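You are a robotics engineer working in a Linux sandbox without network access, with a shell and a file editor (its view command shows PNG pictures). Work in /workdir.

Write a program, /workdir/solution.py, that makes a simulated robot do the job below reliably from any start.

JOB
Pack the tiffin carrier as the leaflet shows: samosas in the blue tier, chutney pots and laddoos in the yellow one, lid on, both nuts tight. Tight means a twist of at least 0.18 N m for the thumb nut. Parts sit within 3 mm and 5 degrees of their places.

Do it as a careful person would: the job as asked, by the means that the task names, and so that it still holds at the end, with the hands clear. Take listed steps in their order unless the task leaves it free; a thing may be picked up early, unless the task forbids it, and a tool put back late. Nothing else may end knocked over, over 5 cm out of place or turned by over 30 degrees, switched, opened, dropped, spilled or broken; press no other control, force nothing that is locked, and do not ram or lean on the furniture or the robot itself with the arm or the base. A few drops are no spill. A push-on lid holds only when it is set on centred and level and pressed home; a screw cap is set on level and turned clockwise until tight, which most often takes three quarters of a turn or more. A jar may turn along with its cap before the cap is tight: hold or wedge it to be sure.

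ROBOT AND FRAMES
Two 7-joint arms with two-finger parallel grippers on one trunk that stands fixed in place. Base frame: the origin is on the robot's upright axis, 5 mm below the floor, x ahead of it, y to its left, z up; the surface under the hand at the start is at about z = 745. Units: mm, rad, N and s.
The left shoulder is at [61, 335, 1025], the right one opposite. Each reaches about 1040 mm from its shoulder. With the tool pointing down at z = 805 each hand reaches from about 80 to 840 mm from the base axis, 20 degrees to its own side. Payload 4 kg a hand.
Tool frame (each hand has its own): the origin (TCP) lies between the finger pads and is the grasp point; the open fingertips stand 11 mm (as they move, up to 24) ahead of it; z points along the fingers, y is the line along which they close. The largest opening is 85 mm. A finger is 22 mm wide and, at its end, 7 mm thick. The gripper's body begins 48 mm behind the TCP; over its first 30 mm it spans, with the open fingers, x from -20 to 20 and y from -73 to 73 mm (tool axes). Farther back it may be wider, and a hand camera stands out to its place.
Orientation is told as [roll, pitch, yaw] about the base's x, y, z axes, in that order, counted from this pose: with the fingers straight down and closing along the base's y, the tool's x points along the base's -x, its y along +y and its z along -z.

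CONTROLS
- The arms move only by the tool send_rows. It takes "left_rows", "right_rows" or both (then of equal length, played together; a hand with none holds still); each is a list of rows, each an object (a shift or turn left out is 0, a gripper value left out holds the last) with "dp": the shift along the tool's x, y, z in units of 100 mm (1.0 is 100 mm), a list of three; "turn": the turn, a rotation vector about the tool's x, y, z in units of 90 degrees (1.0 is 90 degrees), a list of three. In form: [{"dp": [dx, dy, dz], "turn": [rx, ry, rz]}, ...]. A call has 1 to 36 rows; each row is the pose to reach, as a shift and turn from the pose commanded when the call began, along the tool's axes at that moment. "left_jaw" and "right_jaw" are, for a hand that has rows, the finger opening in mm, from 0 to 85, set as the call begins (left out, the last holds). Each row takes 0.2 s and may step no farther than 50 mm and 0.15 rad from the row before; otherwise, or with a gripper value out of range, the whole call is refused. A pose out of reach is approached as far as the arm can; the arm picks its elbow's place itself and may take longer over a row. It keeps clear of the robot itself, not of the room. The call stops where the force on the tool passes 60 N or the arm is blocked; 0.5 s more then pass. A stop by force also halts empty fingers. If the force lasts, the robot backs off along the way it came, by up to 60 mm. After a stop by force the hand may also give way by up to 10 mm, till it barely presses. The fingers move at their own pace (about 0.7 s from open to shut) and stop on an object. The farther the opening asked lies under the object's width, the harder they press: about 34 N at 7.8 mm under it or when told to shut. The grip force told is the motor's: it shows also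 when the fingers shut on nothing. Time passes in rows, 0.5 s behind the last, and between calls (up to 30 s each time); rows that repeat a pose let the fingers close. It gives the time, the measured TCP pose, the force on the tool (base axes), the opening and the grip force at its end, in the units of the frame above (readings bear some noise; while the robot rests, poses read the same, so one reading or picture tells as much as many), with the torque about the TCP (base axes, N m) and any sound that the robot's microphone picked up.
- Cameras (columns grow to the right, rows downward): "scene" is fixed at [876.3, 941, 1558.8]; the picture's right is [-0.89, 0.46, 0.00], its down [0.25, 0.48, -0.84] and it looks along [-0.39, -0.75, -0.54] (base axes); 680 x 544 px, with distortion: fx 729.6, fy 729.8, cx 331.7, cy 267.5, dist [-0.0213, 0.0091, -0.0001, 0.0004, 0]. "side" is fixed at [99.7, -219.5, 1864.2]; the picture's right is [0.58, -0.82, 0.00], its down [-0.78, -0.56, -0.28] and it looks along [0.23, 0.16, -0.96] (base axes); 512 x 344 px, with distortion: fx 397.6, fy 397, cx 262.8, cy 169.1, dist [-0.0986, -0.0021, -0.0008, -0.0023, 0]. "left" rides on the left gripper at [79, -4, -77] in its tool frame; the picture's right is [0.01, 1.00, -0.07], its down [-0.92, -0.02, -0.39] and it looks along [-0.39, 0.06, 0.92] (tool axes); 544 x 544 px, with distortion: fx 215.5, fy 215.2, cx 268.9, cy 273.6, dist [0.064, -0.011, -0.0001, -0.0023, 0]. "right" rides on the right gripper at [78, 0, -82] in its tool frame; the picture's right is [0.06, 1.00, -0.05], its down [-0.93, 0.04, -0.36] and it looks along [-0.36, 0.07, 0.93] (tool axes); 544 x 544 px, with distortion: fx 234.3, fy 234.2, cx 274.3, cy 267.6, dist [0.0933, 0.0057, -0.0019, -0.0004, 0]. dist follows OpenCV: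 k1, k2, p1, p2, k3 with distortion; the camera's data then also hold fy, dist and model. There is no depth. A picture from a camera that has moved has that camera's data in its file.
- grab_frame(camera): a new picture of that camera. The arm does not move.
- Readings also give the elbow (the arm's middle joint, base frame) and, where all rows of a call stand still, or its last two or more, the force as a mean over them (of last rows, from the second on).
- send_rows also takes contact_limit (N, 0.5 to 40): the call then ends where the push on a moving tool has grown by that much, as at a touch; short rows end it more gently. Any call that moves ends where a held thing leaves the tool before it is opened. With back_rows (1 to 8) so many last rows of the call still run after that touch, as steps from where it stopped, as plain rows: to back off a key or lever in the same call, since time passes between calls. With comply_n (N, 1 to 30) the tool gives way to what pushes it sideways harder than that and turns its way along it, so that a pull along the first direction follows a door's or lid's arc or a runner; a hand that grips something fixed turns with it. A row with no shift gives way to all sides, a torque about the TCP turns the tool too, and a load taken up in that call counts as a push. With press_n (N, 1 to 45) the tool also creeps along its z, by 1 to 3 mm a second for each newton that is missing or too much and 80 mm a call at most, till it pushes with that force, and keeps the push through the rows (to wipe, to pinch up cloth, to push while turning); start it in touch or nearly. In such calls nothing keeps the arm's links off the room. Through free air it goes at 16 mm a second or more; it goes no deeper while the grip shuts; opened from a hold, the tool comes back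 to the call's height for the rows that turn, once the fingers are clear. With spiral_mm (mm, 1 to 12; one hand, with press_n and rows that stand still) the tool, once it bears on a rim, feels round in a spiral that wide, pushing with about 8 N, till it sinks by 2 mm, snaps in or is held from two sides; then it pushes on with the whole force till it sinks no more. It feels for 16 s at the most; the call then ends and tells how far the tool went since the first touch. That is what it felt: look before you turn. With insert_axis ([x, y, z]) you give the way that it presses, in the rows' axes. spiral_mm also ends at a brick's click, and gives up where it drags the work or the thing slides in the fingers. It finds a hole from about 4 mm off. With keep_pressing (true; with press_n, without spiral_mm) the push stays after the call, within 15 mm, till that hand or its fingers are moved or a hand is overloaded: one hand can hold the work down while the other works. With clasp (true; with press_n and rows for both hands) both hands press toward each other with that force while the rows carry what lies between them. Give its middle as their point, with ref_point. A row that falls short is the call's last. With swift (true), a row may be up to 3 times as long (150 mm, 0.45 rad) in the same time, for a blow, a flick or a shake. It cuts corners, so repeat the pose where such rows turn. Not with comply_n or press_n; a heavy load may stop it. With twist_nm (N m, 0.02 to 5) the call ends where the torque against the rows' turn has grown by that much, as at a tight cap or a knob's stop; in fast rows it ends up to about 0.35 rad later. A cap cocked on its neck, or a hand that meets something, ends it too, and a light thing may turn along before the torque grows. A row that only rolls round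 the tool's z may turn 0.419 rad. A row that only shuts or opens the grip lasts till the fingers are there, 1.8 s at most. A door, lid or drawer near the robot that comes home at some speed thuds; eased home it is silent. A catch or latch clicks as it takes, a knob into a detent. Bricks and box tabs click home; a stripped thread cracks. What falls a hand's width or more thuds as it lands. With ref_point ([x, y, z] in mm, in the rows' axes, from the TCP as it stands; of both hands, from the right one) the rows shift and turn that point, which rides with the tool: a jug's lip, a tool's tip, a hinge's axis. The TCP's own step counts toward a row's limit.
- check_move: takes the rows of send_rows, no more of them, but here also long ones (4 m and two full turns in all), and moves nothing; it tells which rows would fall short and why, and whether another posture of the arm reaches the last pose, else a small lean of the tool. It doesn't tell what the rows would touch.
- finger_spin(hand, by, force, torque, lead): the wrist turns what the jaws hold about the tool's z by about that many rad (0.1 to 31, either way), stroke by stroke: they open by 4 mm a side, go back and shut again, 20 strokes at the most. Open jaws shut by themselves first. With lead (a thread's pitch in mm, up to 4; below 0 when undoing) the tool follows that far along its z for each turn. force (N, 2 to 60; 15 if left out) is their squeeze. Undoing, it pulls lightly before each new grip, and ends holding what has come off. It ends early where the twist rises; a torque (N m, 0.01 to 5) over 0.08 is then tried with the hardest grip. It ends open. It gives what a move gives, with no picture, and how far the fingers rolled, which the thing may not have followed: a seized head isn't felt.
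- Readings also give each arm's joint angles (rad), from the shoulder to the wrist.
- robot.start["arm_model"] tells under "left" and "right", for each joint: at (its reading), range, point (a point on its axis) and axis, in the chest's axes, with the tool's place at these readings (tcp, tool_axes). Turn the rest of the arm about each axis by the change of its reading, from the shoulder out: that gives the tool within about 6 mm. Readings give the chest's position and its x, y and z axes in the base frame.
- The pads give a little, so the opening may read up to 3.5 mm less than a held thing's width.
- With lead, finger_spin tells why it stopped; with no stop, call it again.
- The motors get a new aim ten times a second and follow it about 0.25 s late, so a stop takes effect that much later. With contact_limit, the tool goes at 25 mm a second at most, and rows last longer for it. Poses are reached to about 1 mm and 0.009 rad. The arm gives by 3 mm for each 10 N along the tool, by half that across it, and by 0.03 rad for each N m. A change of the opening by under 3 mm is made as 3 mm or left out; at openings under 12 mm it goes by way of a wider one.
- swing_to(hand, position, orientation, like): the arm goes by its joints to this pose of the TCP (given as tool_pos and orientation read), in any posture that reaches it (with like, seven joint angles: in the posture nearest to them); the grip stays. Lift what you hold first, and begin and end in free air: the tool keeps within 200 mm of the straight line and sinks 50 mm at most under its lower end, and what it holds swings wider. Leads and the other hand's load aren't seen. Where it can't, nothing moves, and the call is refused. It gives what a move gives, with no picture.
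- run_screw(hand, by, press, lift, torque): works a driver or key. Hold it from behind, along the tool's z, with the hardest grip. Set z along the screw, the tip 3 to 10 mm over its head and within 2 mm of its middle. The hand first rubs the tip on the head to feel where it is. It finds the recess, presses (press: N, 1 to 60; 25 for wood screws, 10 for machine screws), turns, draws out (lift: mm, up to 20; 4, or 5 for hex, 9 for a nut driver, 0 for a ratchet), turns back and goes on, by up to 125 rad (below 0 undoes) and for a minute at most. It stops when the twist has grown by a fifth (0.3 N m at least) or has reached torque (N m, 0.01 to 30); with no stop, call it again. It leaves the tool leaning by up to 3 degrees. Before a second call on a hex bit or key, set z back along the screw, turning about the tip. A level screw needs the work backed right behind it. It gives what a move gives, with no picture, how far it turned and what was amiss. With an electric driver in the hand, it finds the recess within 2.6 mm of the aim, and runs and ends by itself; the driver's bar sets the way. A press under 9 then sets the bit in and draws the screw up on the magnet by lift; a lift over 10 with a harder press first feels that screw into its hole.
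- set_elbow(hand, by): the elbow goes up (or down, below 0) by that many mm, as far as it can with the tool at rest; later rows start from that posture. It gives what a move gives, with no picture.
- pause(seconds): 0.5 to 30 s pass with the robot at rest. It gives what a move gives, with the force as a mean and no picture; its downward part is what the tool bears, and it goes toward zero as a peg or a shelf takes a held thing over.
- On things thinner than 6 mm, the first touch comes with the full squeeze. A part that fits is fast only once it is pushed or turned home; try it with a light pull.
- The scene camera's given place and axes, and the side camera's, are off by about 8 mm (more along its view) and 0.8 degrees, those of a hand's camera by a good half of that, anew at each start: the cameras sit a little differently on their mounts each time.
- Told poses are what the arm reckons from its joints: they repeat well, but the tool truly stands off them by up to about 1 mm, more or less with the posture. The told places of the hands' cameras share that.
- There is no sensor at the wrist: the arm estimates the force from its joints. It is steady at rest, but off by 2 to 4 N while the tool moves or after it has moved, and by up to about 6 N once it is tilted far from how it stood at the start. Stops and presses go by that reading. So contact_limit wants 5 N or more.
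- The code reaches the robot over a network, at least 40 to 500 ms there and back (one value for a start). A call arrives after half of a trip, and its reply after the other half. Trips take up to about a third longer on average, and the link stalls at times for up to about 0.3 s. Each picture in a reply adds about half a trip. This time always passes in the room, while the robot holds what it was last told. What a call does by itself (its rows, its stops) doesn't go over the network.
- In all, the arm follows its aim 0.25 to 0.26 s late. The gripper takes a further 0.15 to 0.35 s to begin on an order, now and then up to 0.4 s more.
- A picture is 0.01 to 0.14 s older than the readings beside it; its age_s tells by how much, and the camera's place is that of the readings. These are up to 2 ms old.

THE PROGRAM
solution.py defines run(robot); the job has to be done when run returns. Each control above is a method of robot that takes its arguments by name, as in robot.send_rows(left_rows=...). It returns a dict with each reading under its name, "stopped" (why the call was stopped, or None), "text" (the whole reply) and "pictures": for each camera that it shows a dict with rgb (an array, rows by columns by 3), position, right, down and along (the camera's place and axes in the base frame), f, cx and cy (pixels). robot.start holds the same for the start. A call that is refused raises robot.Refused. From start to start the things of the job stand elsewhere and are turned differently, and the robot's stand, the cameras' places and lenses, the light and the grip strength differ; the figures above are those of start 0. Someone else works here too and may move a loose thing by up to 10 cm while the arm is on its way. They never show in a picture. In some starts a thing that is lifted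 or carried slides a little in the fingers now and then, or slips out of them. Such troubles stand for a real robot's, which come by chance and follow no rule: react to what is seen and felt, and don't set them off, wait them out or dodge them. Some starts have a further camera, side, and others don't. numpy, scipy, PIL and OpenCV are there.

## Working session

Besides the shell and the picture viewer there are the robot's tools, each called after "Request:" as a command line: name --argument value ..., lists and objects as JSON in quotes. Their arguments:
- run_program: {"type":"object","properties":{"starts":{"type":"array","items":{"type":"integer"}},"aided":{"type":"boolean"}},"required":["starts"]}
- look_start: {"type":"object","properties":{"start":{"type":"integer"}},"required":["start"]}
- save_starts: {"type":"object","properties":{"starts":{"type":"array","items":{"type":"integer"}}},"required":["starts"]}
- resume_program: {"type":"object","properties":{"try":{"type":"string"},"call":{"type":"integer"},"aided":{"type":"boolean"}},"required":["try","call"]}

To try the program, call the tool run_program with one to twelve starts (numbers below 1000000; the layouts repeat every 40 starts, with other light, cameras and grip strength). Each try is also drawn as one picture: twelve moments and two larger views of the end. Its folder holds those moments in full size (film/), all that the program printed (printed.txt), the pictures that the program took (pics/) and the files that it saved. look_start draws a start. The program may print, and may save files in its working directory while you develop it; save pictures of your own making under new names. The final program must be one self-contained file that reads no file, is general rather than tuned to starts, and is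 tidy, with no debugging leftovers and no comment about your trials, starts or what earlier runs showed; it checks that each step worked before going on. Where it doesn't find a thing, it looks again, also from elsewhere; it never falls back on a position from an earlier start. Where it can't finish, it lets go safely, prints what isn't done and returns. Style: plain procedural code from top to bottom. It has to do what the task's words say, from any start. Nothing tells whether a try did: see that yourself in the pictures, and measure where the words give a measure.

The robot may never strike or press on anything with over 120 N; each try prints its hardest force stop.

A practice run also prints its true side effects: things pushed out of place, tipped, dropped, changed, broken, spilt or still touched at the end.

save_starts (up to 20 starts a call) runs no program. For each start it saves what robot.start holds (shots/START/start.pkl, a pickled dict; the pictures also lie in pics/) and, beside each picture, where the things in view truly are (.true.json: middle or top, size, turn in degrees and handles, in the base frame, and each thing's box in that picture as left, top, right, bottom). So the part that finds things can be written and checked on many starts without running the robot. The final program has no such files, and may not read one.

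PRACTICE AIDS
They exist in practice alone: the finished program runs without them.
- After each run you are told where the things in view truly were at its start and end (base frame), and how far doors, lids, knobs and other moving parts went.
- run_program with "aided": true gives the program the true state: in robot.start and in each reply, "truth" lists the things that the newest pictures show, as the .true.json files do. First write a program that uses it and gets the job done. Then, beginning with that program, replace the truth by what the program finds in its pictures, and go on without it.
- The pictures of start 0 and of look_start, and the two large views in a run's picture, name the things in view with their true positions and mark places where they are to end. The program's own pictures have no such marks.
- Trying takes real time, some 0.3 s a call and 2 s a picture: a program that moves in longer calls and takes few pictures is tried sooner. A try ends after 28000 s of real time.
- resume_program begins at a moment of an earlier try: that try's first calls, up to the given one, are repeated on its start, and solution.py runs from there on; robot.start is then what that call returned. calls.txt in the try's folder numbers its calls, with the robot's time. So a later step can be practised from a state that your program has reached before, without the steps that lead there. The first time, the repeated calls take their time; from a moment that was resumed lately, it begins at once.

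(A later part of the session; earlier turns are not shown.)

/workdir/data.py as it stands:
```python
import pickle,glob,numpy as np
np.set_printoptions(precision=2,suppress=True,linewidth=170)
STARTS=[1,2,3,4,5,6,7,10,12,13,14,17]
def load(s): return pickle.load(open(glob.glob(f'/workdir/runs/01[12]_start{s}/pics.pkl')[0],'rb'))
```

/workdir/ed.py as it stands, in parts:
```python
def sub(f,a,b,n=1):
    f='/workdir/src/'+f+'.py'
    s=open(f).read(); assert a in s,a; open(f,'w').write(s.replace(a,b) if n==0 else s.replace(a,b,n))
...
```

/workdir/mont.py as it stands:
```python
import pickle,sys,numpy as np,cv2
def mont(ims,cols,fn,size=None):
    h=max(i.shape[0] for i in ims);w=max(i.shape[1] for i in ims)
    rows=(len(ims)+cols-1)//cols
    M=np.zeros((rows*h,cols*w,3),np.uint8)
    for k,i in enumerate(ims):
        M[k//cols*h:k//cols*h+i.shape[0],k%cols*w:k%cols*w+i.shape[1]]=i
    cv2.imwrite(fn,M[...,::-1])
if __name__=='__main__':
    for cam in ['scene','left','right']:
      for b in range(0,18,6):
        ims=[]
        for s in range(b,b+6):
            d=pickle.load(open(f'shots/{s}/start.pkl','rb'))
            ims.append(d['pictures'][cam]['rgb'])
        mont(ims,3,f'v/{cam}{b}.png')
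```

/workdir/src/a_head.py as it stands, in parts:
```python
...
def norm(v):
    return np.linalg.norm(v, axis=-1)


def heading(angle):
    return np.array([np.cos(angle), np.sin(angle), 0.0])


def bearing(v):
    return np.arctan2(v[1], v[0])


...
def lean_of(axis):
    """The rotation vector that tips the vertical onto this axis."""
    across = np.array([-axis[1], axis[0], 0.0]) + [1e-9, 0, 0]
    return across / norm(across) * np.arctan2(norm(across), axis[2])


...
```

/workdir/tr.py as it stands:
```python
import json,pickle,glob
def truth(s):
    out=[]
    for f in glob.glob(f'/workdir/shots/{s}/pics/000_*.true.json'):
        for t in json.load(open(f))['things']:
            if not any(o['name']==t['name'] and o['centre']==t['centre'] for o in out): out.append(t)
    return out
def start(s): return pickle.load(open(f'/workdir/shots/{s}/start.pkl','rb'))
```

```bash
cd /workdir; cat src/d_motion.py src/e_plan.py
```

```text
# ---------------------------------------------------------------- moving the arms

PARK = {hand: np.array([270.0, 350.0 * SIDE[hand], 1060.0]) for hand in HANDS}


def measured(hand):
    angles = state.reading[hand + "_orientation"]
    return np.array(state.reading[hand + "_tool_pos"], float), Rotation.from_euler("xyz", angles).as_matrix() @ FINGERS_DOWN


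def opening(hand):
    return state.reading[hand + "_grip_width"]


def squeeze(hand):
    return state.reading[hand + "_finger_force"]


def cruise_height():
    """The TCP height at which the hand, and anything in it, passes over the rods and the lid's handle."""
    return state.board + 36 + 132 * state.scale


def winding(hand, p, R, near=2.95):
    """How far the last joint is wound from its one end, 0 to 2 pi, with the tool in this pose."""
    turn = SIDE[hand] * (yaw_and_lean(R)[0] - bearing(p - HAND_LENGTH * R[:, 2] - SHOULDER[hand]))
    return near + wrap(turn - near)


def wound(hand, p, amount):
    """The axes of the upright tool at p with this winding."""
    return tool_axes(bearing(p - SHOULDER[hand]) + SIDE[hand] * amount)


def reachable(hand, p, R):
    """Whether the arm takes this pose within its joints' ranges and clear of the other, parked hand."""
    wrist = p - HAND_LENGTH * R[:, 2]
    arm = wrist - SHOULDER[hand]
    length = norm(arm)
    if not 255 < length < 720 or apart(wrist, SHOULDER[hand]) < 170:
        return False
    slope = np.arcsin(arm[2] / length) - np.arccos((length ** 2 + FOREARM ** 2 - UPPER_ARM ** 2) / (2 * length * FOREARM))
    forearm = heading(bearing(arm)) * np.cos(slope) + UP * np.sin(slope)
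    room = min(apart(p, PARK[OTHER[hand]]), apart(wrist, PARK[OTHER[hand]]))
    bend = np.arccos(np.clip(forearm @ R[:, 2], -1, 1))
    least_bend = 0.0 if R[2, 2] < -0.995 else 0.45
    return least_bend <= bend < 1.88 and room > 200 and 0.2 < winding(hand, p, R) < 5.65


def send(hand, poses, jaw=None, **options):
    """Sends the tool through these poses. Gives the reason if it was stopped."""
    if jaw is not None:
        options[hand + "_jaw"] = float(np.clip(jaw, 0, 85))
    for first in range(0, len(poses), 36):
        batch = poses[first:first + 36]
        p0, R0 = state.aim[hand]
        options[hand + "_rows"] = [{"dp": ((p - p0) @ R0 / 100).tolist(),
                                    "turn": (rotation_vector(R0.T @ R) / (np.pi / 2)).tolist()} for p, R in batch]
        state.reading = state.robot.send_rows(**options)
        state.aim[hand] = batch[-1]
        if state.reading["stopped"] or "press_n" in options:
            state.aim[hand] = measured(hand)
            return state.reading["stopped"]
    return None


def line(start, end, step):
    """The poses along a straight move."""
    (p0, R0), (p1, R1) = start, end
    turn = rotation_vector(R1 @ R0.T)
    count = int(max(1, np.ceil(norm(p1 - p0) / step), np.ceil(norm(turn) / 0.14)))
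    return [(p0 + (p1 - p0) * k / count, rotation(turn * k / count) @ R0) for k in range(1, count + 1)]


def move(hand, p, R=None, step=30, jaw=None, **options):
    """Moves straight, by step mm a row. Gives the reason if it was stopped."""
    R = state.aim[hand][1] if R is None else R
    return send(hand, line(state.aim[hand], (p, R), step) + [(p, R)], jaw, **options)


def move_by(hand, shift, step=30, **options):
    return move(hand, state.aim[hand][0] + shift, step=step, **options)


def set_jaw(hand, jaw):
    send(hand, [state.aim[hand]] * 4, jaw)


def travel(hand, p, R, jaw=None):
    """Goes up, across above everything, and down to a pose. Tells whether it got there."""
    if OTHER[hand] not in state.resting:
        park(OTHER[hand])
    state.resting.discard(hand)
    return cross(hand, p, R, jaw)


def cross(hand, p, R, jaw=None):
    p0, R0 = state.aim[hand]
    (yaw0, lean0), (yaw1, lean1) = yaw_and_lean(R0), yaw_and_lean(R)
    now = winding(hand, p0, R0, np.pi - state.reading[hand + "_joint angles"][6])
    rough = SIDE[hand] * (winding(hand, p, R) - now)
    turn = rough + wrap(yaw1 - yaw0 - rough)
    a, b = (np.r_[q[:2], max(q[2], cruise_height())] for q in (p0, p))
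    count = int(max(1, np.ceil(norm(b - a) / (35 if state.held else 48)), np.ceil((abs(turn) + norm(lean1 - lean0)) / 0.145)))
    poses = line((p0, R0), (a, R0), 30) + [(a, R0)] if a[2] > p0[2] + 1 else []
    poses += [(a + (b - a) * s, tool_axes(yaw0 + turn * s, lean0 + (lean1 - lean0) * s)) for s in np.arange(1, count + 1) / count]
    if b[2] > p[2] + 1:
        poses += [(b, R)] + line((b, R), (p, R), 25)
    stopped = send(hand, poses + [(p, R)], jaw)
    if arrived(hand, p, R):
        return True
    state.aim[hand] = measured(hand)
    if not stopped:
        unwind(hand)
    return False


def arrived(hand, p, R):
    p1, R1 = measured(hand)
    return norm(p1 - p) < 6 and norm(rotation_vector(R1 @ R.T)) < 0.05


def unwind(hand):
    """Brings an arm that fell short back to its plain posture, with the elbow up."""
    move_by(hand, max(0, cruise_height() + 60 - state.aim[hand][0][2]) * UP)
    p = PARK[hand] + [100, 0, 0]
    try:
        state.reading = state.robot.swing_to(hand=hand, position=p.tolist(), orientation=[0, 0, SIDE[hand] * 1.0],
                                             like=[0, 0.2, 0, 1.8, 0, 1.15, np.pi - 1.0])
    except state.robot.Refused:
        pass
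    state.aim[hand] = measured(hand)


def park(hand):
    cross(hand, PARK[hand], wound(hand, PARK[hand], 0.5))
    state.resting.add(hand)


def settle(hand, p, R, lever=0.0):
    """Puts the tool exactly over p. The joints stick a little, so it always comes in from the same side."""
    bias, twist = np.zeros(3), 0.0
    detour = spin(bearing(p - SHOULDER[hand])) @ [0, 4, 5]
    for _ in range(5):
        goal = (p + bias, spin(twist) @ R)
        aside = (goal[0] + detour, spin(0.03) @ goal[1])
        send(hand, line(state.aim[hand], aside, 25) + [aside] + line(aside, goal, 3.5) + [goal])
        p1, R1 = measured(hand)
        error, turn = p - p1, rotation_vector(R @ R1.T)[2]
        if norm(error[:2]) + abs(turn) * lever < 0.45:
            break
        bias, twist = bias + error, twist + turn


# ---------------------------------------------------------------- looking

def picture(hand):
    data = state.robot.grab_frame(camera=hand)["pictures"][hand]
    return make_picture(hand, data, measured(hand), opening(hand))


def view_place(target, R, ahead, aside):
    """The TCP's place at cruise height from which the camera sees the target at these slopes off the tool's axis."""
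    ray = R @ [-ahead, aside, 1]
    offset = R @ CAMERA_MOUNT
    return target - offset + ray * (cruise_height() + offset[2] - target[2]) / ray[2]


def pictures_of(hand, target, slopes, R=None):
    """Pictures of a point from above, one for each pair of slopes, from as near as the arm gets."""
    R = state.aim[hand][1] if R is None else R
    pics = []
    for ahead, aside in slopes:
        p = view_place(target, R, ahead, aside)
        outward = (p - HAND_LENGTH * R[:, 2] - SHOULDER[hand]) * [1, 1, 0]
        p += outward * (np.clip(norm(outward), 220, 675) / norm(outward) - 1)
        amount = winding(hand, p, R, winding(hand, target, R))
        if travel(hand, p, spin(SIDE[hand] * (np.clip(amount, 0.2, 5.65) - amount)) @ R):
            pics.append(picture(hand))
    return pics


def survey(hand, shift=(0, 0, 0)):
    """Pictures of one hand's half of the work from high above."""
    pics = []
    for x, y in ((480, 320), (650, 300), (600, 80), (470, 40)):
        p = np.array([x, y * SIDE[hand], 1070.0]) + shift
        if travel(hand, p, wound(hand, p, 0.3), jaw=50):
            pics.append(picture(hand))
    return pics


def calibration_views(hand, target):
    """Pictures with the wrist turned and leaning in many ways, which tell how the camera sits on the hand."""
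    pics = []
    outward = bearing(target - SHOULDER[hand])
    for amount, way, lean in ((0.8, 1.9, 0.5), (1.6, 0, 0), (2.8, -1.9, 0.5), (4.0, 1.9, 0.45), (5.0, 0, 0)):
        R = rotation(lean * heading(outward + SIDE[hand] * way + np.pi / 2)) @ wound(hand, target, amount)
        if travel(hand, view_place(target, R, 0.1, 0) - 25 * R[:, 2], R):
            pics.append(picture(hand))
    return pics


def first_look():
    """Calibrates the hand cameras on the coloured things, then finds all things and the board's height."""
    pics = []
    for hand in HANDS:
        overview = survey(hand)
        for pic in overview:
            detect(TIERS, [pic])
            detect(("pot", "samosa"), [pic])
        depth = np.mean([t.p[0] for t in state.things] or [WORK_MIDDLE[0]])
        target = np.array([np.clip(depth + 30, 440, 560), 100 * SIDE[hand] - 40, state.board])
        pics += overview + calibration_views(hand, target)
    if state.things:
        fit(state.things, pics, (14, 10, 7, 4, 3, 2), calibrate=True)
        state.board = np.median([t.p[2] for t in state.things])
    state.things = []
    detect_all(pics)
    if state.things:
        fit(state.things, pics, (3, 2, 1.5, 1.5), calibrate=True)
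        state.board = np.median([t.p[2] for t in state.things])
    state.footings = [t.p[:2] for t in state.things if abs(t.p[2] - state.board) < 3 and tilt(t) < 0.05]


def detect_all(pics, height=0.0):
    for kinds in (TIERS, ("lid",), ("frame",), SMALL):
        detect(kinds, pics, height)


def search(kind):
    """Looks over the whole work for missing things, from other places each time."""
    pics = []
    for shift in ((0, 0, 0), (-70, 40, -60), (10, -50, 0)):
        if missing(kind):
            for hand in HANDS:
                pics += survey(hand, shift)
            if state.stack:
                locate_carrier(pics)
            for thing in [t for t in state.things if not t.packed and agreement(t, nearest_pictures(t, pics), 2) < 0.5]:
                forget(thing)
            for height in (0, 25, 50, 75, 95):
                detect_all(pics, height)
    return not missing(kind)


def forget(thing):
    state.things = [t for t in state.things if t is not thing]


def locate_carrier(pics):
    """Finds the carrier by its topmost part, and takes along all that is packed. Tells whether it was seen."""
    top = state.stack[-1]
    p, R = top.p, top.R
    if not locate(top, pics):
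        return False
    turn = spin(wrap(bearing(top.R[:, 0]) - bearing(R[:, 0]), np.pi))
    top.R = turn @ R
    for thing in state.things:
        if thing.packed and thing is not top:
            thing.p, thing.R = top.p + turn @ (thing.p - p), turn @ thing.R
    frame = state.stack[0]
    if top is not frame:
        frame.p, frame.R = at(top, -SEAT[top.kind] * UP), top.R
        fit_rods(frame, pics, 0.5)
    return True


def check_neighbours(thing, pics):
    """Finds anew the things round this one that are no longer where they were."""
    for other in state.things:
        if other is thing or (other.packed and other is not state.stack[-1]) or apart(other.p, thing.p) > 230:
            continue
        clear = [pic for pic in pics if in_view(pic, at(other, SHAPES[other.kind].parts[0][0])).mean() > 0.7]
        if clear and agreement(other, clear, 2.5) < 0.45:
            locate_carrier(pics) if other.packed else locate(other, pics)


# ---------------------------------------------------------------- choosing grips and places

# For each kind: its width in the grip, the play added to take it, the play added to let it go,
# and by how much the jaws are asked to close beyond its width.
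GRIP = {"samosa": (44.9, 13, 5, 3.0), "laddoo": (35.8, 14, 5, 2.7), "pot": (41.6, 13, 5, 3.3), "nut": (25.6, 13, 10, 5),
        "cross": (25.5, 10, 9, 99), "wall": (3.8, 16, 12, 99), "lid": (12.8, 22, 14, 99), "frame": (5.8, 26, 18, 99)}


def grips(thing):
    """The ways to take a thing: the tool's pose, the jaw's openings and how much each way is disliked."""
    kind, axes = thing.kind, thing.R
    pitches = [(0, a, 0) for a in (0, -0.2, 0.2, -0.4, 0.4)]
    if kind in TIERS:
        diagonals = np.radians([135, 45] if kind == "blue" else [135])
        holds = [("cross", (0, 0, TIER_FLOOR), a, -2.4, pitches[:1], 0) for a in diagonals]
        holds += [("wall", 73.5 * heading(a) + 31 * UP, a, 9, pitches, 60) for a in np.radians([50, 90, 130, -50, -90, -130])]
    elif kind == "lid":
        holds = [(kind, (0, 0, 32.3), 0, 12, [(a, b, 0) for a in (0, -0.15, 0.15, -0.3, 0.3) for _, b, _ in pitches], 0)]
    elif kind == "frame":
        holds = [(kind, (side * ROD_SPAN, 0, 68), 0, 17, pitches, 0) for side in (-1, 1)]
    elif kind == "samosa":
        holds = [(kind, 5.6 * heading(a) + 10.4 * UP, a, 3.9, pitches, 0) for a in np.radians([0, 120, 240])]
    else:
        height, depth = {"pot": (28, 10), "laddoo": (13.6, 5), "nut": (7, 3.8)}[kind]
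        lean = lean_of(thing.R[:, 2])
        axes = rotation(lean)
        ways = [bearing(lean)] if norm(lean) > 0.1 else np.arange(12) * np.pi / 12
        if norm(lean) > 0.1:
            pitches = [(0, side * norm(lean) + a, 0) for side in (-1, 1) for a in np.linspace(-0.9, 0.9, 13)]
        if norm(lean) > 0.7:
            height, depth = SHAPES[kind].height / 2, 5
        holds = [(kind, height * UP, a, depth, pitches, 0) for a in ways]
    options = []
    for name, point, closing, depth, leans, dislike in holds:
        width, to_take, to_release, beyond = GRIP[name]
        width *= 1 if name == "cross" else state.scale
        for flip in (-1, 1):
            for lean in leans:
                R = axes @ tool_axes(closing + flip * np.pi / 2, lean)
                slant = norm(lean_of(-R[:, 2]))
                if slant < 1.0:
                    p = at(thing, point) + R[:, 2] * (depth - (kind == "nut") * 8 * slant - fingertip(width))
                    options.append(SimpleNamespace(name=name, p=p, R=R, width=width, take=width + to_take, hold=width - beyond,
                                                   release=width + to_release, cost=dislike + 60 * slant))
    return options


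def clearance(p, R, jaw, points):
    """How near the gripper and its camera, coming along the tool's axis, get to any of these points."""
    x, y, z = ((points - p) @ R).T
    y, tip, half = np.abs(y), fingertip(jaw), jaw / 2
    pieces = [(-11, 11, half, half + 7, tip), (-11, 11, half, half + 10, tip - 19), (-14, 14, half, half + 16, tip - 32),
              (-20, 20, half, half + 32, tip - 42), (-20, 20, 0, 74, -48), (-46, 46, 0, 50, -76), (20, 108, 0, 30, -62)]
    gaps = [np.max([x0 - x, x - x1, y0 - y, y - y1, z - end], 0) for x0, x1, y0, y1, end in pieces]
    return np.min(gaps, initial=50)


def height_of_hand(p, R, jaw):
    """The height of the lowest corner of the fingers, or of the gripper and its camera less a margin."""
    corners = [box((-11, 11), (-jaw / 2 - 7, jaw / 2 + 7), (fingertip(jaw),)), box((-60, 120), (-45, 45), (-55,))]
    return (p + np.vstack(corners) @ R.T)[:, 2].min()


def obstacles(thing, centre):
    """Points on the other things round a place."""
    near = [t for t in state.things if t is not thing and apart(t.p, centre) < 240]
    return np.vstack([np.zeros((0, 3))] + [at(t, SHAPES[t.kind].surface) for t in near])


def crowding(p, R, jaw, points, floor):
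    """A cost for a tight spot, and for the camera's standing towards the leaflet; infinite where the hand touches."""
    gap = clearance(p, R, jaw, points)
    if gap < 0.5 or height_of_hand(p, R, jaw) < floor + 0.5:
        return np.inf
    rear = max(q[0] - 0.55 * (q[2] - state.board) for q in (p + R @ [108, 0, -62], p - 150 * R[:, 2] + [50, 0, 0]))
    return 200 / gap * (gap < 20) + 2 * max(0, rear - state.back)


def make_place(anchor, local, yaw=None, closing=None):
    """A place for a thing, in an anchor's axes: its turn there, or for round things the way the jaws should close."""
    return SimpleNamespace(anchor=anchor, local=np.array(local, float), yaw=yaw, closing=closing)


def spot_on_board(p, yaw=None):
    return make_place(make_thing("board", (p[0], p[1], state.board), np.eye(3)), (0, 0, 0), yaw)


def turns_into(thing, grip, place):
    """The rotations that take a gripped thing into a place."""
    lean = lean_of(thing.R[:, 2])
    upright = rotation(-lean * min(1, 1.25 / (norm(lean) + 1e-9)))
    base = bearing(place.anchor.R[:, 0])
    if place.yaw is not None:
        angles = base + place.yaw - bearing(upright @ thing.R[:, 0]) + np.arange(0, 6.2, SHAPES[thing.kind].period)
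    elif place.closing is not None:
        angles = base + place.closing - bearing(upright @ grip.R[:, 1]) + np.array([0, np.pi])
    else:
        angles = np.arange(8) * np.pi / 4
    return [spin(a) @ upright for a in angles]


def lowest(thing):
    shape = SHAPES[thing.kind]
    return min(thing.p[2], at(thing, np.vstack([shape.parts[0][0], shape.surface]))[:, 2].min())


def within_reach(hand, p, R):
    return reachable(hand, p, R) and reachable(hand, np.r_[(p - 50 * R[:, 2])[:2], cruise_height()], R)


def plan(thing, places):
    """The best hand, grip and turn for taking a thing to one of these places, or None."""
    points, floor = obstacles(thing, thing.p), lowest(thing)
    picks = []
    for grip in grips(thing):
        hands = [hand for hand in HANDS if within_reach(hand, grip.p, grip.R)]
        cost = grip.cost + crowding(grip.p, grip.R, grip.take, points, floor) if hands else np.inf
        picks += [(cost + apart(grip.p, SHOULDER[hand]) / 40 + 6 * (hand in state.resting)
                   + state.random.uniform(0, 1 + 25 * state.setbacks), hand, grip) for hand in hands]
    surroundings = [obstacles(thing, at(place.anchor, place.local)) for place in places]
    best = SimpleNamespace(cost=np.inf)
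    for pick_cost, hand, grip in sorted(picks, key=lambda pick: pick[0]):
        if pick_cost >= best.cost - 2:
            break
        for number, (place, points) in enumerate(zip(places, surroundings)):
            packing = place.anchor.kind != "board"
            for turn in turns_into(thing, grip, place):
                R = turn @ grip.R
                p = at(place.anchor, place.local + SHAPES[thing.kind].waist * UP) + turn @ (grip.p - middle(thing))
                if (packing and thing.kind in SMALL and R[2, 2] > -0.999) or not within_reach(hand, p, R):
                    continue
                if packing:
                    fits = clearance(p + 8 * UP, R, grip.release, points) > 0
                    cost = 4 * (R[:, 0] @ (p - place.anchor.p) > 10) if fits else np.inf
                else:
                    cost = number + crowding(p, R, grip.take, points, state.board - 1)
                cost += pick_cost + 0.5 * abs(winding(hand, p, R) - winding(hand, grip.p, grip.R))
                if cost < best.cost:
                    best = SimpleNamespace(cost=cost, hand=hand, grip=grip, place=place, R=R)
    return best if best.cost < np.inf else None


def board_grid(margin):
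    """Points that lie this far inside the area spanned by the things that stood level on the board."""
    hull = cv2.convexHull(np.array(state.footings, np.float32))
    x, y, width, depth = cv2.boundingRect(hull)
    return np.array([(a, b, state.board) for a in range(x, x + width, 8) for b in range(y, y + depth, 8)
                     if cv2.pointPolygonTest(hull, (float(a), float(b)), True) > margin]).reshape(-1, 3)


def distance_to(thing, points):
    """How far points are from a thing's footprint, ears included."""
    distance = apart(points, thing.p) - state.scale * (28 if thing.kind == "samosa" else SHAPES[thing.kind].radius)
    if thing.kind in LARGE:
        for side in (-1, 1):
            distance = np.minimum(distance, apart(points, at(thing, (side * ROD_SPAN, 0, 0))) - 12)
    return distance


def stretch(points):
    """The distance from the farther shoulder."""
    return np.maximum(*(apart(points, SHOULDER[hand]) for hand in HANDS))


def free_spots(thing, reserved=()):
    """The best free spots on the board to set a thing down, where both hands reach it if that can be."""
    grid = board_grid(14)
    radius = state.scale * (98 if thing.kind in LARGE else 28)
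    others = [t for t in state.things if t is not thing] + list(reserved)
    room = np.min([distance_to(t, grid) - 12 * (t.kind == "frame") for t in others], 0) - radius
    cost = -np.minimum(room, 30) + 0.5 * np.maximum(stretch(grid) - 660, 0) + apart(grid, thing.p) / 50
    spots = []
    for i in np.argsort(cost):
        if room[i] > 3 and len(spots) < 8 and all(apart(grid[i], p) > 35 for p in spots):
            spots.append(grid[i])
    return [spot_on_board(p) for p in spots]
```

```bash
cd /workdir; cat src/f_job.py src/z_debug.py; cat sim.py
```

```text
# ---------------------------------------------------------------- taking and setting down

TWO_VIEWS = ((0.1, -0.28), (0.1, 0.28))


def holds(hand, grip):
    return squeeze(hand) > 1.0 and max(1.5, grip.width - 6) < opening(hand) < grip.width + 6


def pick_up(thing, way):
    """Looks at a thing once more and takes it. Tells whether it is in the hand."""
    hand, grip = way.hand, way.grip
    local_p, local_R = (grip.p - middle(thing)) @ thing.R, thing.R.T @ grip.R
    sides = sorted((-0.42, 0.42), key=lambda s: abs(apart(view_place(thing.p, grip.R, 0.05, s), SHOULDER[hand]) - 450))
    slopes = [(0.1, 0.6 * s) for s in sides] if thing.kind in LARGE else [(0.05, sides[0])]
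    pics = pictures_of(hand, middle(thing), slopes, grip.R)
    above = grip.p - grip.R[:, 2] * (75 if thing.kind == "frame" else 55)
    if not travel(hand, above, grip.R, grip.take):
        return False
    pics.append(picture(hand))
    if not locate(thing, pics) or agreement(thing, pics[-1:], 2) < 0.4:
        if not locate(thing, pics[-1:]) and not locate(thing, look_round(hand, thing.p)):
            forget(thing)
        return False
    check_neighbours(thing, pics)
    p, R = middle(thing) + thing.R @ local_p, thing.R @ local_R
    if norm(p - grip.p) > 6 or norm(rotation_vector(R @ grip.R.T)) > 0.09 or clearance(p, R, grip.take, obstacles(thing, p)) < -1:
        return False
    move(hand, p - 32 * R[:, 2], R)
    if move(hand, p, step=3.5, contact_limit=6):
        blocked = norm(measured(hand)[0] - p) > 4
        move_by(hand, -R[:, 2] * (40 if blocked else 1.5))
        if blocked:
            return False
    set_jaw(hand, grip.hold)
    for extra in (0.7, 1.4, 2.1):
        if squeeze(hand) > 2.6:
            break
        set_jaw(hand, grip.release)
        set_jaw(hand, grip.hold - extra)
    if holds(hand, grip):
        p1, R1 = measured(hand)
        offset = (p - p1) @ R1 * [0 if grip.name == "cross" else 1, 0, 1]
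        state.held, state.in_hand = thing, ((thing.p - p) @ R + offset, R.T @ thing.R)
        move_by(hand, 30 * UP, step=8)
        return still_held(hand, grip)
    set_jaw(hand, grip.take)
    move_by(hand, -R[:, 2] * 40)
    return False


def look_round(hand, p):
    """Wide pictures of the surroundings of a place."""
    pics = []
    for amount in (1.5, 3.0, 4.5):
        outward = (p - SHOULDER[hand]) * [1, 1, 0]
        q = SHOULDER[hand] + outward * np.clip(norm(outward), 260, 620) / norm(outward)
        q[2] = cruise_height() + 50
        if travel(hand, q, wound(hand, q, amount)):
            pics.append(picture(hand))
    return pics


def still_held(hand, grip):
    """Updates the held thing's pose from the tool's. If it has slipped out, expects it on the board below."""
    thing = state.held
    p, R = measured(hand)
    thing.p, thing.R = p + R @ state.in_hand[0], R @ state.in_hand[1]
    if holds(hand, grip):
        return True
    state.held = None
    move(hand, np.r_[p[:2], max(p[2], cruise_height())], jaw=grip.take)
    thing.p[2] = state.board
    if not locate(thing, look_round(hand, thing.p)):
        forget(thing)
    return False


def fit_in_hand(hand, pics):
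    """Measures how the held thing sits in the fingers; the last picture is from the present pose."""
    thing = state.held
    views = [SimpleNamespace(**{**vars(pics[-1]), "image": pic.image}) for pic in pics]
    steady = make_thing(thing.kind, thing.p, thing.R)
    large = thing.kind in LARGE
    fit([steady], views, (2.5, 1.5, 1, 1), shift=(1, 1, 0.4), tipping=0.02 if large else 1e-4, turning=0.02)
    steady.score = agreement(steady, views, 0.6)
    slid = make_thing(thing.kind, thing.p, thing.R)
    fit([slid], views, (10, 7, 4, 2.5, 1.5, 1), shift=(5, 5, 4), tipping=1e-4 if thing.kind == "laddoo" else 0.15, turning=0.1)
    slid.score = agreement(slid, views, 0.6)
    best = slid if slid.score > steady.score + 0.1 else steady
    p, R = measured(hand)
    thing.p, thing.R, thing.score = best.p, best.R, best.score
    state.in_hand = (thing.p - p) @ R, R.T @ thing.R


def tool_at_place(way):
    """The tool's pose that has the held thing in its place."""
    offset, axes = state.in_hand
    place, R = way.place, way.R
    lean = lean_of(R @ axes[:, 2])
    if norm(lean) < 0.4:
        R = rotation(-lean) @ R
    if place.yaw is not None:
        R = spin(wrap(bearing(place.anchor.R[:, 0]) + place.yaw - bearing(R @ axes[:, 0]), SHAPES[state.held.kind].period)) @ R
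    placed = make_thing(state.held.kind, at(place.anchor, place.local), R @ axes)
    return placed.p - R @ offset + (placed.p[2] - lowest(placed)) * UP, R


def let_go(hand, grip):
    thing = state.held
    p, R = measured(hand)
    thing.p, thing.R = p + R @ state.in_hand[0], R @ state.in_hand[1]
    state.held = None
    set_jaw(hand, grip.release)
    move_by(hand, -R[:, 2] * 24, step=8)


def set_down(way):
    """Sets the held thing on the board. Tells whether it was held until then."""
    hand, thing = way.hand, state.held
    p, R = tool_at_place(way)
    for _ in range(2):
        if travel(hand, p + 45 * UP, R) or not holds(hand, way.grip):
            break
    if not still_held(hand, way.grip):
        return False
    fit_in_hand(hand, [picture(hand)])
    p, R = tool_at_place(way)
    if not move(hand, p + 4 * UP, R, step=5, contact_limit=7):
        move(hand, p, step=1, contact_limit=5)
    let_go(hand, way.grip)
    return locate(thing, pictures_of(hand, middle(thing), TWO_VIEWS))


def height_above(hand, p):
    return measured(hand)[0][2] - p[2]


def feel_in(way, p, R, entry):
    """Lowers a part over the rods, or a pot into its ring, trying round about where it rests on top.

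    entry is how far above its place it would come to rest then. Tells whether it went in.
    """
    hand = way.hand
    lever = ROD_SPAN if state.held.kind in LARGE else 0.0
    for attempt in range(14):
        offset = 0.8 * np.sqrt(attempt) * heading(2.4 * attempt)
        twist = 0.006 * (0, 0, 1, -1)[attempt % 4] * (attempt > 5)
        settle(hand, p + offset + (entry + 4) * UP, spin(twist) @ R, lever)
        move_by(hand, -(height_above(hand, p) - entry + 5) * UP, step=1, contact_limit=5)
        if not holds(hand, way.grip):
            return False
        if height_above(hand, p) < entry - 3.2:
            if entry > 12:
                move_by(hand, -(height_above(hand, p) - 4) * UP, step=3, contact_limit=9)
            move_by(hand, -(height_above(hand, p) + 1.5) * UP, step=1, contact_limit=6)
            if height_above(hand, p) < 2.5:
                return True
        move_by(hand, (entry + 5 - height_above(hand, p)) * UP, step=6)
    return False


def put_into_carrier(way):
    """Brings the held thing to its place in the carrier. Tells whether it was let go there."""
    hand, thing = way.hand, state.held
    top = state.stack[-1]
    large = thing.kind in LARGE
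    pics = pictures_of(hand, middle(top), [(-0.2, 0)] if large else TWO_VIEWS, way.R)
    if not still_held(hand, way.grip) or not pics:
        return False
    fit_in_hand(hand, pics)
    blank_out(pics[-1], at(thing, np.vstack([SHAPES[thing.kind].parts[0][0], SHAPES[thing.kind].surface]) * [1.03, 1.03, 1]))
    for pic in pics:
        pic.free = pics[-1].free
    if not (agreement(top, pics, 2, details=False) > 0.4 if large else locate_carrier(pics)):
        state.carrier_lost = True
        return False
    entry = state.scale * {"samosa": 13, "laddoo": 13, "pot": 8.9, "nut": 8.7}.get(
        thing.kind, ROD_TOP - SEAT.get(thing.kind, 0) - EAR_UNDERSIDE.get(thing.kind, 0))
    p, R = tool_at_place(way)
    there = travel(hand, p + (entry + 12) * UP, R)
    if not still_held(hand, way.grip) or not there:
        return False
    if thing.kind in ("samosa", "laddoo"):
        over_dividers = at(top, DIVIDER_TOP * UP)[2] + 1.2 - height_of_hand(p, R, opening(hand))
        p = p + max(over_dividers, 0.5) * UP
        settle(hand, p + 10 * UP, R, 20)
        move_by(hand, -height_above(hand, p) * UP, step=1.5, contact_limit=5)
    elif not feel_in(way, p, R, entry):
        still_held(hand, way.grip)
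        return False
    let_go(hand, way.grip)
    return True


def shift_aside(thing, places):
    """Moves a thing to one of these places on the board. Tells whether it is there."""
    way = plan(thing, places)
    return way is not None and pick_up(thing, way) and set_down(way)


# ---------------------------------------------------------------- the steps of the job

def places_for(kind):
    """Where the leaflet shows such things."""
    if kind in LARGE:
        return [make_place(the("frame"), SEAT[kind] * UP, yaw=0.0)]
    if kind == "nut":
        return [make_place(the("frame"), (side * ROD_SPAN, 0, SEAT["nut"] + 4.5)) for side in (-1, 1)]
    angles = np.radians({"samosa": (45, 135, 225, 315), "pot": (45, 225), "laddoo": (135, 315)}[kind])
    points = [QUARTER_RADIUS[kind] * heading(a) + TIER_FLOOR * UP for a in angles]
    if kind == "samosa":
        return [make_place(the("blue"), p, yaw=a) for p, a in zip(points, angles)]
    return [make_place(the("yellow"), p, closing=a + np.pi / 2) for p, a in zip(points, angles)]


def sits_in(thing, place):
    """Whether a thing is in its place, within the job's limits less a margin for measuring."""
    error = thing.p - at(place.anchor, place.local)
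    turn = 0 if place.yaw is None else wrap(bearing(thing.R[:, 0]) - bearing(place.anchor.R[:, 0]) - place.yaw,
                                            SHAPES[thing.kind].period)
    share = min(0.7 + 0.1 * state.setbacks, 1.0)
    height = 6 if thing.kind == "nut" else 3.5
    return norm(error[:2]) < 3 * share and abs(error[2]) < height and max(abs(turn), 0.7 * tilt(thing)) < np.radians(5) * share


def look_at_carrier(hand, R=None):
    """Takes close pictures of the carrier and finds it in them; searches if it is gone. Gives the pictures."""
    for attempt in range(3):
        before = state.stack[-1].p
        pics = pictures_of(hand, middle(state.stack[-1]), TWO_VIEWS, R)
        if locate_carrier(pics):
            if apart(before, state.stack[-1].p) < 15:
                state.carrier_lost = False
                return pics
        elif not locate_carrier(look_round(hand, before)):
            locate_carrier(survey("left") + survey("right"))
    return []


def inspect(hand, kind):
    """Looks into the carrier and notes which things of a kind sit in their places."""
    near = [t for t in state.things if t.kind == kind and apart(t.p, the("frame").p) < 100]
    if kind in LARGE:
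        for part in near:
            pics = pictures_of(hand, middle(part), TWO_VIEWS)
            frame = make_thing("frame", the("frame").p, the("frame").R)
            if locate(part, pics):
                frame.p[:2], frame.R = part.p[:2], spin(bearing(part.R[:, 0]))
                if apart(frame.p, the("frame").p) < 8 and sits_in(part, make_place(frame, SEAT[kind] * UP, 0.0)):
                    part.packed, part.R = True, frame.R
                    state.stack.append(part)
                    locate_carrier(pics)
        return
    pics = look_at_carrier(hand)
    for thing in near:
        if kind in ("samosa", "laddoo") and not thing.packed:
            thing.p[2] = at(state.stack[-1], TIER_FLOOR * UP)[2]
        was_packed, thing.packed = thing.packed, False
        if locate(thing, pics):
            thing.packed = any(sits_in(thing, place) for place in places_for(kind))
        else:
            thing.packed = was_packed


def pack(kind):
    """Puts all things of a kind into their places. Tells whether they are there."""
    state.setbacks = 0
    for _ in range(3 * COUNT[kind] + 12):
        if state.carrier_lost:
            look_at_carrier(min(HANDS, key=lambda h: apart(SHOULDER[h], the("frame").p)))
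        packed = [t for t in state.things if t.kind == kind and t.packed]
        loose = [t for t in state.things if t.kind == kind and not t.packed]
        if len(packed) == COUNT[kind]:
            return True
        if not loose:
            if not search(kind) and missing(kind) + len(packed) == COUNT[kind]:
                return False
            continue
        places = [place for place in places_for(kind) if all(apart(t.p, at(place.anchor, place.local)) > 15 for t in packed)]
        loose.sort(key=lambda t: apart(t.p, the("frame").p))
        thing = loose[state.setbacks // 3 % len(loose)]
        way = plan(thing, places) if tilt(thing) < 0.08 else None
        if way is None:
            done = shift_aside(thing, free_spots(thing))
        else:
            done = carry_in(thing, way)
        state.setbacks = 0 if done else state.setbacks + 1
    return False


def carry_in(thing, way):
    """Takes a thing, puts it into the carrier and checks it there. If it won't go in, sets it down again."""
    if thing.kind in LARGE and not look_at_carrier(way.hand, way.R):
        return False
    origin = thing.p.copy()
    if not pick_up(thing, way):
        return False
    if put_into_carrier(way):
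        inspect(way.hand, thing.kind)
    elif state.held is not None:
        way.place, way.R = make_place(make_thing("board", origin, np.eye(3)), (0, 0, 0)), way.grip.R
        set_down(way)
    return thing.packed


def handy(frame, limit):
    """Whether both hands reach all over the frame, and each has a rod on its own side."""
    rods = sorted(at(frame, [(-ROD_SPAN, 0, 0), (ROD_SPAN, 0, 0)]), key=lambda p: -p[1])
    return (stretch(frame.p) < limit and abs(frame.R[0, 0]) < 0.6
            and all(apart(rod, SHOULDER[hand]) < limit + 25 for rod, hand in zip(rods, HANDS)))


def in_the_way(frame):
    """The things that a frame in this pose, with the tiers on it, would touch or nearly touch."""
    edge = at(frame, np.vstack([lathe([(TIER_RADIUS, 0), (45, 0), (15, 0)], sides=24), box((-97, 97), (-9, 9), (0,))]))
    return [t for t in state.things if t.kind != "frame" and apart(t.p, frame.p) < 230 and distance_to(t, edge).min() < 10]


def set_up_frame():
    """Makes sure that the frame stands where both hands can work on it; moves it no more than it must."""
    state.setbacks = 0
    for _ in range(12):
        if missing("frame") and not search("frame"):
            return False
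        frame = the("frame")
        if handy(frame, 655):
            frame.packed = True
            state.stack = [frame]
            return True
        yaw = bearing(frame.R[:, 0])
        least = np.clip(wrap(yaw - np.pi / 2, np.pi), -0.5, 0.5)
        options = [make_thing("frame", p, spin(np.pi / 2 + a)) for p in board_grid(20) for a in (least, -0.5, 0, 0.5)]
        options = [(goal, in_the_way(goal)) for goal in options if handy(goal, 642)]
        if not options:
            return False
        goal, blockers = min(options, key=lambda o: apart(o[0].p, frame.p) + 30 * abs(wrap(bearing(o[0].R[:, 0]) - yaw, np.pi))
                             + sum(500 if t.kind in LARGE else 70 for t in o[1]))
        if blockers:
            thing = blockers[state.setbacks % len(blockers)]
            done = shift_aside(thing, free_spots(thing, [goal]))
        else:
            done = shift_aside(frame, [spot_on_board(goal.p, bearing(goal.R[:, 0]))])
        state.setbacks = 0 if done else state.setbacks + 1
    return False


def run(robot):
    state.__dict__.clear()
    state.__dict__.update(robot=robot, reading=robot.start, resting=set(), white={}, scale=1.02, board=750.0,
                          correction={hand: np.zeros((4, 3)) for hand in HANDS}, things=[], stack=[], held=None,
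                          setbacks=0, carrier_lost=False, random=np.random.default_rng(0))
    state.aim = {hand: measured(hand) for hand in HANDS}
    first_look()
    state.back = max(t.p[0] for t in state.things) + 45
    if set_up_frame():
        for kind in ("blue", "samosa", "yellow", "pot", "laddoo", "lid", "nut"):
            if not pack(kind):
                print("not done", kind)
                break
    for hand in HANDS:
        park(hand)


import pickle, time, traceback
_LOG=[]; _PICS=[]; _T={'truth':[]}; _N={}
np.set_printoptions(precision=1,suppress=True,linewidth=200)
_NAMES={'tiffin frame':'frame','blue tier':'blue','yellow tier':'yellow','samosa':'samosa','chutney pot':'pot','laddoo':'laddoo','tiffin lid':'lid','thumb nut':'nut'}
def _log(*a): _LOG.append('%d %.0f p%d %s'%(_N.get('calls',0),state.reading['clock'],len(_PICS),'  '*_N.get('depth',0))+' '.join(str(x) for x in a))
def _err(t):
    H={'frame':105.6,'lid':39}.get(t.kind,SHAPES[t.kind].height); best=None
    for q in _T['truth']:
        if _NAMES.get(q['name'])!=t.kind: continue
        cc=np.array(q['centre'],float); y=np.radians(q['yaw']); c=at(t,[0,0,H/2])
        if t.kind=='samosa': y+=np.pi/2; cc-=5.65*state.scale*heading(y)
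        per=SHAPES[t.kind].period
        e=np.r_[c-cc,np.degrees(wrap(bearing(t.R[:,0])-y,per)) if per else 0,q['tilt']]
        if best is None or norm(e[:3])<norm(best[:3]): best=e
    return '' if best is None else ' E%s'%best
def _d(t):
    if isinstance(t,SimpleNamespace):
        if hasattr(t,'kind'): return '%s%s y%.1f t%.1f s%.2f%s'%(t.kind,t.p,np.degrees(bearing(t.R[:,0])),np.degrees(tilt(t)),t.score,'P' if t.packed else '')+_err(t)
        if hasattr(t,'grip'): return 'way(%s c%.0f %s lean%.2f to %s%s)'%(t.hand,t.cost,t.grip.name,norm(lean_of(-t.grip.R[:,2])),t.place.anchor.kind,at(t.place.anchor,t.place.local))
        return ''
    if isinstance(t,list): return '[%d]'%len(t)
    if isinstance(t,np.ndarray): return str(t) if t.ndim==1 else ''
    return str(t)[:70]
def _wrap(name,enter=False,extra=None):
    if name not in globals(): return
    f=globals()[name]
    def g(*a,**k):
        if enter: _log('>'+name,*map(_d,a))
        if name in ('pack','tighten_nuts'):
            pickle.dump({k:v for k,v in vars(state).items() if k!='robot'},open('state_%d.pkl'%_N.get('calls',0),'wb'))
        _N['depth']=_N.get('depth',0)+1
        try: r=f(*a,**k)
        finally: _N['depth']-=1
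        key=name+('' if r is None or (len(r) if isinstance(r,list) else r) else '!'); _N[key]=_N.get(key,0)+1
        _log(name,*([] if enter else map(_d,a)),'=',_d(r),extra(*a,**k) if extra else ''); return r
    globals()[name]=g
for _n in ('pack','pick_up','set_down','put_into_carrier','feel_in','search','tighten','tighten_nuts'): _wrap(_n,True)
for _n in ('locate','plan','forget','unwind','look_round','measure_lie'): _wrap(_n)
_wrap('locate_carrier',extra=lambda p:_d(state.stack[0]))
_wrap('inspect',extra=lambda h,k:' '.join('%s%s'%(min(((t.p-at(q.anchor,q.local))@spin(bearing(q.anchor.R@q.local)) for q in places_for(k)),key=norm),'P' if t.packed else '-') for t in state.things if t.kind==k and apart(t.p,the('frame').p)<100))
_wrap('fit_in_hand',extra=lambda h,p:'%s in%s'%(_d(state.held),state.in_hand[0]))
_wrap('settle',extra=lambda h,p,R,l=0:'e%s %s'%(measured(h)[0]-p,rotation_vector(measured(h)[1]@R.T)*1e3))
_wrap('first_look',extra=lambda:'scale %.3f board %.1f\n'%(state.scale,state.board)+'\n'.join(map(_d,state.things)))
class _Robot:
    def __init__(s,r): s.r=r; s.start=r.start; s.Refused=r.Refused
    def __getattr__(s,n):
        def f(**k):
            r=getattr(s.r,n)(**k); _N['calls']=_N.get('calls',0)+1
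            if n=='grab_frame':
                h=k['camera']; _T['truth']=r.get('truth',[]); c={a:b for a,b in r['pictures'][h].items() if a!='rgb'}
                c.update(tool=measured(h),jaw=opening(h),hand=h,truth=_T['truth'],call=_N['calls'],things=pickle.dumps((state.things,state.held,state.stack))); _PICS.append(c)
            elif n!='check_move':
                h=k.get('hand') or ('left' if 'left_rows' in k else 'right'); o={a:(round(b,1) if isinstance(b,float) and b>1 else b) for a,b in k.items() if not a.endswith('rows')}
                tail=r['text'].split(']]')[-1].strip()
                if tail or r['stopped'] or (o and (len(k.get(h+'_rows',[]))<=4 or list(o)!=[h+'_jaw'])):
                    _log('.',h[0],o,r[h+'_tool_pos'],'F',r[h+'_wrist_force'],'T',r[h+'_torque'][2],'w',r[h+'_grip_width'],r[h+'_finger_force'],(tail or r['stopped'] or '')[:150].replace('\n',' '))
            return r
        return f
_run=run
def run(robot):
    t0=time.process_time()
    try: _run(_Robot(robot))
    except Exception: _LOG.append(traceback.format_exc()); print(traceback.format_exc()[-500:])
    open('log.txt','w').write('\n'.join(_LOG)+'\n')
    pickle.dump((_PICS,{k:v for k,v in vars(state).items() if k!='robot'}),open('dbg.pkl','wb'))
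    print('cpu %.0f'%(time.process_time()-t0),{k:v for k,v in _N.items() if '!' in k or k in('settle','search','unwind','set_down','look_round')})
from dev import *
import dev
from tr import truth
def setup(s):
    reset(); T=truth(s); fr=[q for q in T if 'frame' in q['name']][0]; state.scale=fr['size'][0]/192.6; state.board=fr['foot_top_z'][0]
    for q in T:
        k=NAMES.get(q['name'])
        if k:
            p=np.array([*q['centre'][:2],q['foot_top_z'][0]]); y=np.radians(q['yaw'])
            if k=='samosa': y+=np.pi/2; p-=5.65*heading(y)
            state.things.append(make_thing(k,p,spin(y)))
    state.__dict__.update(resting={'left'},setbacks=0,random=np.random.default_rng(0),stack=[],carrier_lost=False,back=max(t.p[0] for t in state.things)+45,footings=[t.p[:2] for t in state.things if abs(t.p[2]-state.board)<3])
out=[]
def apply(t,w):
    t.R=w.R@w.grip.R.T@t.R; d=at(w.place.anchor,w.place.local)-t.p; t.p=t.p+d; state.resting={OTHER[w.hand]}
    l=norm(lean_of(-w.grip.R[:,2]))
    out.append('%s%s:%s%.0f%s%s'%('*' if w.place.anchor.kind=='board' else '',t.kind[:3],w.hand[0],w.cost,'/%.1f'%l if l>.01 else '',str(d[:2].astype(int)) if t.kind=='frame' else 'W' if w.grip.name=='wall' else ''))
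def sa(t,places):
    w=plan(t,places)
    if w is None: out.append('NOPLAN '+t.kind+str(len(places))); return False
    apply(t,w); return True
def ci(t,w):
    apply(t,w); t.packed=True
    if t.kind in LARGE: state.stack.append(t)
    return True
dev.shift_aside=sa; dev.carry_in=ci
if __name__=='__main__':
  for s in range(20):
    setup(s); out.clear(); t0=time.time()
    ok=set_up_frame() and all(pack(k) for k in ("blue", "samosa", "yellow", "pot", "laddoo", "lid", "nut"))
    print(s,ok,'%.0fs'%(time.time()-t0),' '.join(out[:20]))
```

```bash
cd /workdir; cat ed.py; cat dev.py; cat tr.py; python3 - <<'E'
from ed import *
sub('a_head','''    across = np.array([-axis[1], axis[0], 0.0]) + [1e-9, 0, 0]
    return across / norm(across) * np.arctan2(norm(across), axis[2])''','''    return heading(bearing(axis) + np.pi / 2) * np.arctan2(norm(axis[:2]), axis[2])''')
sub('d_motion','if not 255 < length < 720','if not 248 < length < 720')
E
python3 sim.py
```

```text
def sub(f,a,b,n=1):
    f='/workdir/src/'+f+'.py'
    s=open(f).read(); assert a in s,a; open(f,'w').write(s.replace(a,b) if n==0 else s.replace(a,b,n))
def func(f,name,text):
    import re
    f='/workdir/src/'+f+'.py'; s=open(f).read()
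    m=re.search(r'^def '+name+r'\(.*?(?=^\n\n\S|\Z)',s,re.S|re.M); assert m,name
    text=text.strip('\n')
    open(f,'w').write(s[:m.start()]+text+'\n'+s[m.end():] if text else s[:m.start()-2]+s[m.end():])
from data import *
import time,sys
from mont import mont
for f in sorted(glob.glob('/workdir/src/[a-y]_*.py')): exec(compile(open(f).read(),f,'exec'))
NAMES={'tiffin frame':'frame','blue tier':'blue','yellow tier':'yellow','samosa':'samosa','chutney pot':'pot','laddoo':'laddoo','tiffin lid':'lid','thumb nut':'nut'}
def reset():
    state.__dict__.update(white={},correction={h:np.zeros((4,3)) for h in HANDS},scale=1.02,board=750.,things=[],held=None)
def mk(c):
    p=make_picture(c['hand'],c,c['tool'],c['jaw']); p.name=c.get('name'); return p
def err(t,T):
    H={'frame':105.6,'lid':39}.get(t.kind,SHAPES[t.kind].height)
    c=at(t,[5.6 if t.kind=='samosa' else 0,0,H/2]); best=None
    for q in T:
        if NAMES.get(q['name'])!=t.kind: continue
        cc=np.array(q['centre'],float); y=np.radians(q['yaw']); c=at(t,[0,0,H/2])
        if t.kind=='samosa': y+=np.pi/2; cc-=5.65*state.scale*heading(y)
        per=SHAPES[t.kind].period
        e=np.r_[c-cc,np.degrees(wrap(bearing(t.R[:,0])-y,per)) if per else 0,np.degrees(tilt(t)),q['tilt']]
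        if best is None or norm(e[:3])<norm(best[:3]): best=e
    return best if best is not None else np.full(6,999.)
def draw(pic,things,z=1,crop=None,reach=1.5):
    im=pic.data['rgb'].copy(); im[pic.free==0]=im[pic.free==0]//2+np.uint8([40,0,0])
    im=cv2.resize(im,None,fx=z,fy=z,interpolation=cv2.INTER_CUBIC)
    for t in things:
        P,n,k,o,f=find_edges(t,pic,reach)
        for (u,v),ff,oo in zip((project(pic,P)+.5)*z-.5,f,o):
            cv2.circle(im,(int(round(u)),int(round(v))),0 if z<2 else 1,(0,255,0) if ff and abs(oo)<.8 else (255,0,255),-1)
    if crop:
        u,v=(project(pic,middle(things[0]))+.5)*z; im=cv2.getRectSubPix(im,(crop,crop),(float(int(u))+.5,float(int(v))+.5))
    return im
import json,pickle,glob
def truth(s):
    out=[]
    for f in glob.glob(f'/workdir/shots/{s}/pics/000_*.true.json'):
        for t in json.load(open(f))['things']:
            if not any(o['name']==t['name'] and o['centre']==t['centre'] for o in out): out.append(t)
    return out
def start(s): return pickle.load(open(f'/workdir/shots/{s}/start.pkl','rb'))
0 True 0s blu:r13 sam:r10 sam:r8 sam:r11 sam:r24 yel:r9 pot:l17 pot:l12 lad:l17 lad:l8 lid:l14 nut:l13 nut:r15
1 True 1s *sam:r14 *fra:r16[-65  57] blu:r17 sam:r25 sam:r15 sam:r12 sam:r18 yel:l23 pot:l15 pot:l14 lad:l10 lad:l12 lid:r17 *nut:r67/0.4 nut:r16 *nut:r35/0.2 nut:r17
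2 True 1s *fra:r13[-11  14] blu:l20 sam:l14 sam:l15 sam:l14 sam:r17 yel:r14 pot:r27 pot:l16 lad:l15 lad:l10 lid:r15 nut:r36 nut:r14
3 True 1s *fra:r12[-6 18] blu:r13 sam:r22 sam:r17 sam:r15 sam:r9 yel:r8 pot:r14 pot:l15 lad:r19 lad:l17 lid:l14 nut:r46 *nut:r48/0.2 nut:r16
4 True 1s *fra:r12[-53  42] blu:r7 sam:r10 sam:r10 sam:r11 sam:r8 yel:r12 pot:r14 pot:l16 lad:l12 lad:l9 lid:l14 *nut:l44/0.2 nut:l15 nut:r15
5 True 1s *fra:r15[-22  -2] blu:r10 sam:r12 sam:r15 sam:r10 sam:l16 yel:r19 pot:l14 pot:l9 lad:l9 lad:l7 lid:l27 nut:r20 nut:r13
6 True 0s blu:r10 sam:r28 sam:r10 sam:r15 sam:l18 yel:r21 pot:l15 pot:l13 lad:l9 lad:l7 lid:l12 nut:l15 nut:l11
7 True 0s blu:r9 sam:r22 sam:r13 sam:r20 sam:r10 yel:r14 pot:r10 pot:l14 lad:l9 lad:l11 lid:l14 nut:l38 nut:l7
8 True 0s blu:r13 sam:r10 sam:r8 sam:r13 sam:l31 yel:l13 pot:l9 pot:l11 lad:l16 lad:l8 lid:r13 nut:r33 nut:r14
9 False 1s blu:r7 sam:r9 sam:r16 sam:r8 *sam:r30/0.4 sam:r11 yel:r13 pot:r11 pot:r12 lad:l14 *lad:l29/0.4 *lad:l30/0.4 *lad:l30/0.4 *lad:l30/0.4 *lad:l30/0.4 *lad:l30/0.4 *lad:l30/0.4 *lad:l30/0.4 *lad:l30/0.4 *lad:l30/0.4
10 False 1s *sam:r21 *fra:r17[-138   63] blu:r14 sam:l103 sam:r30 sam:r16 *sam:r47/0.2 *sam:r32/0.2 *sam:r33/0.2 *sam:r32/0.2 *sam:r32/0.2 *sam:r32/0.2 *sam:r32/0.2 *sam:r32/0.2 *sam:r32/0.2 *sam:r33/0.2 *sam:r32/0.2 *sam:r32/0.2 *sam:r32/0.2 *sam:r32/0.2
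11 True 1s *fra:r12[-59  36] blu:r13 sam:r24 sam:r10 sam:r6 sam:r12 yel:r14 pot:r14 pot:r14 lad:r14 lad:l16 lid:r15 nut:r8 nut:r10
12 True 1s *fra:r12[-23  30] blu:r8 sam:r21 sam:r9 sam:r11 sam:r7 yel:r18 pot:r13 pot:r15 lad:r16 lad:l13 lid:r21 nut:r15 nut:r8
13 True 0s blu:r16 sam:r27 sam:r9 sam:r11 sam:r7 yel:r14 pot:r12 *pot:l17 pot:r23 lad:r14 lad:l13 lid:r15 nut:r14 nut:l15
14 True 1s *fra:r17[-64 -23] blu:l21 sam:l26 sam:l12 sam:l15 sam:r24 yel:r18 pot:l18 pot:l11 lad:l11 lad:l10 lid:r18 nut:r16 *nut:r32/0.2 nut:r12
15 True 0s blu:l19 sam:l15 sam:l17 sam:r13 sam:l16 yel:r14 pot:r15 pot:r11 lad:r13 lad:l17 lid:r20 nut:r9 nut:r13
16 True 1s *fra:r15[-13  -1] blu:r10 sam:r11 sam:r15 sam:r11 sam:r11 yel:r15 pot:l14 pot:l8 lad:l10 lad:l10 lid:l13 nut:l7 nut:r19
17 True 1s *sam:r13 *fra:r16[-134   54] blu:r17 sam:r321 sam:r28 sam:r25 sam:r17 yel:r13 pot:l17 pot:l13 *lad:r38/0.2 lad:r16 lad:l18 lid:l17 nut:r19 *nut:r32/0.2 nut:r17
18 True 2s *lad:r15 *fra:r14[-68  63] blu:r8 sam:r12 sam:r12 sam:r8 sam:r9 yel:l20 pot:l10 pot:l10 lad:l13 lad:l13 lid:r20 nut:r73 nut:r10
19 True 3s *sam:r23 *pot:r13 *fra:r11[-44  37] blu:r9 sam:r29 sam:r29 sam:r10 sam:r16 yel:r14 pot:r11 pot:r16 lad:r15 lad:l18 lid:l16 nut:l46 nut:l13
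```

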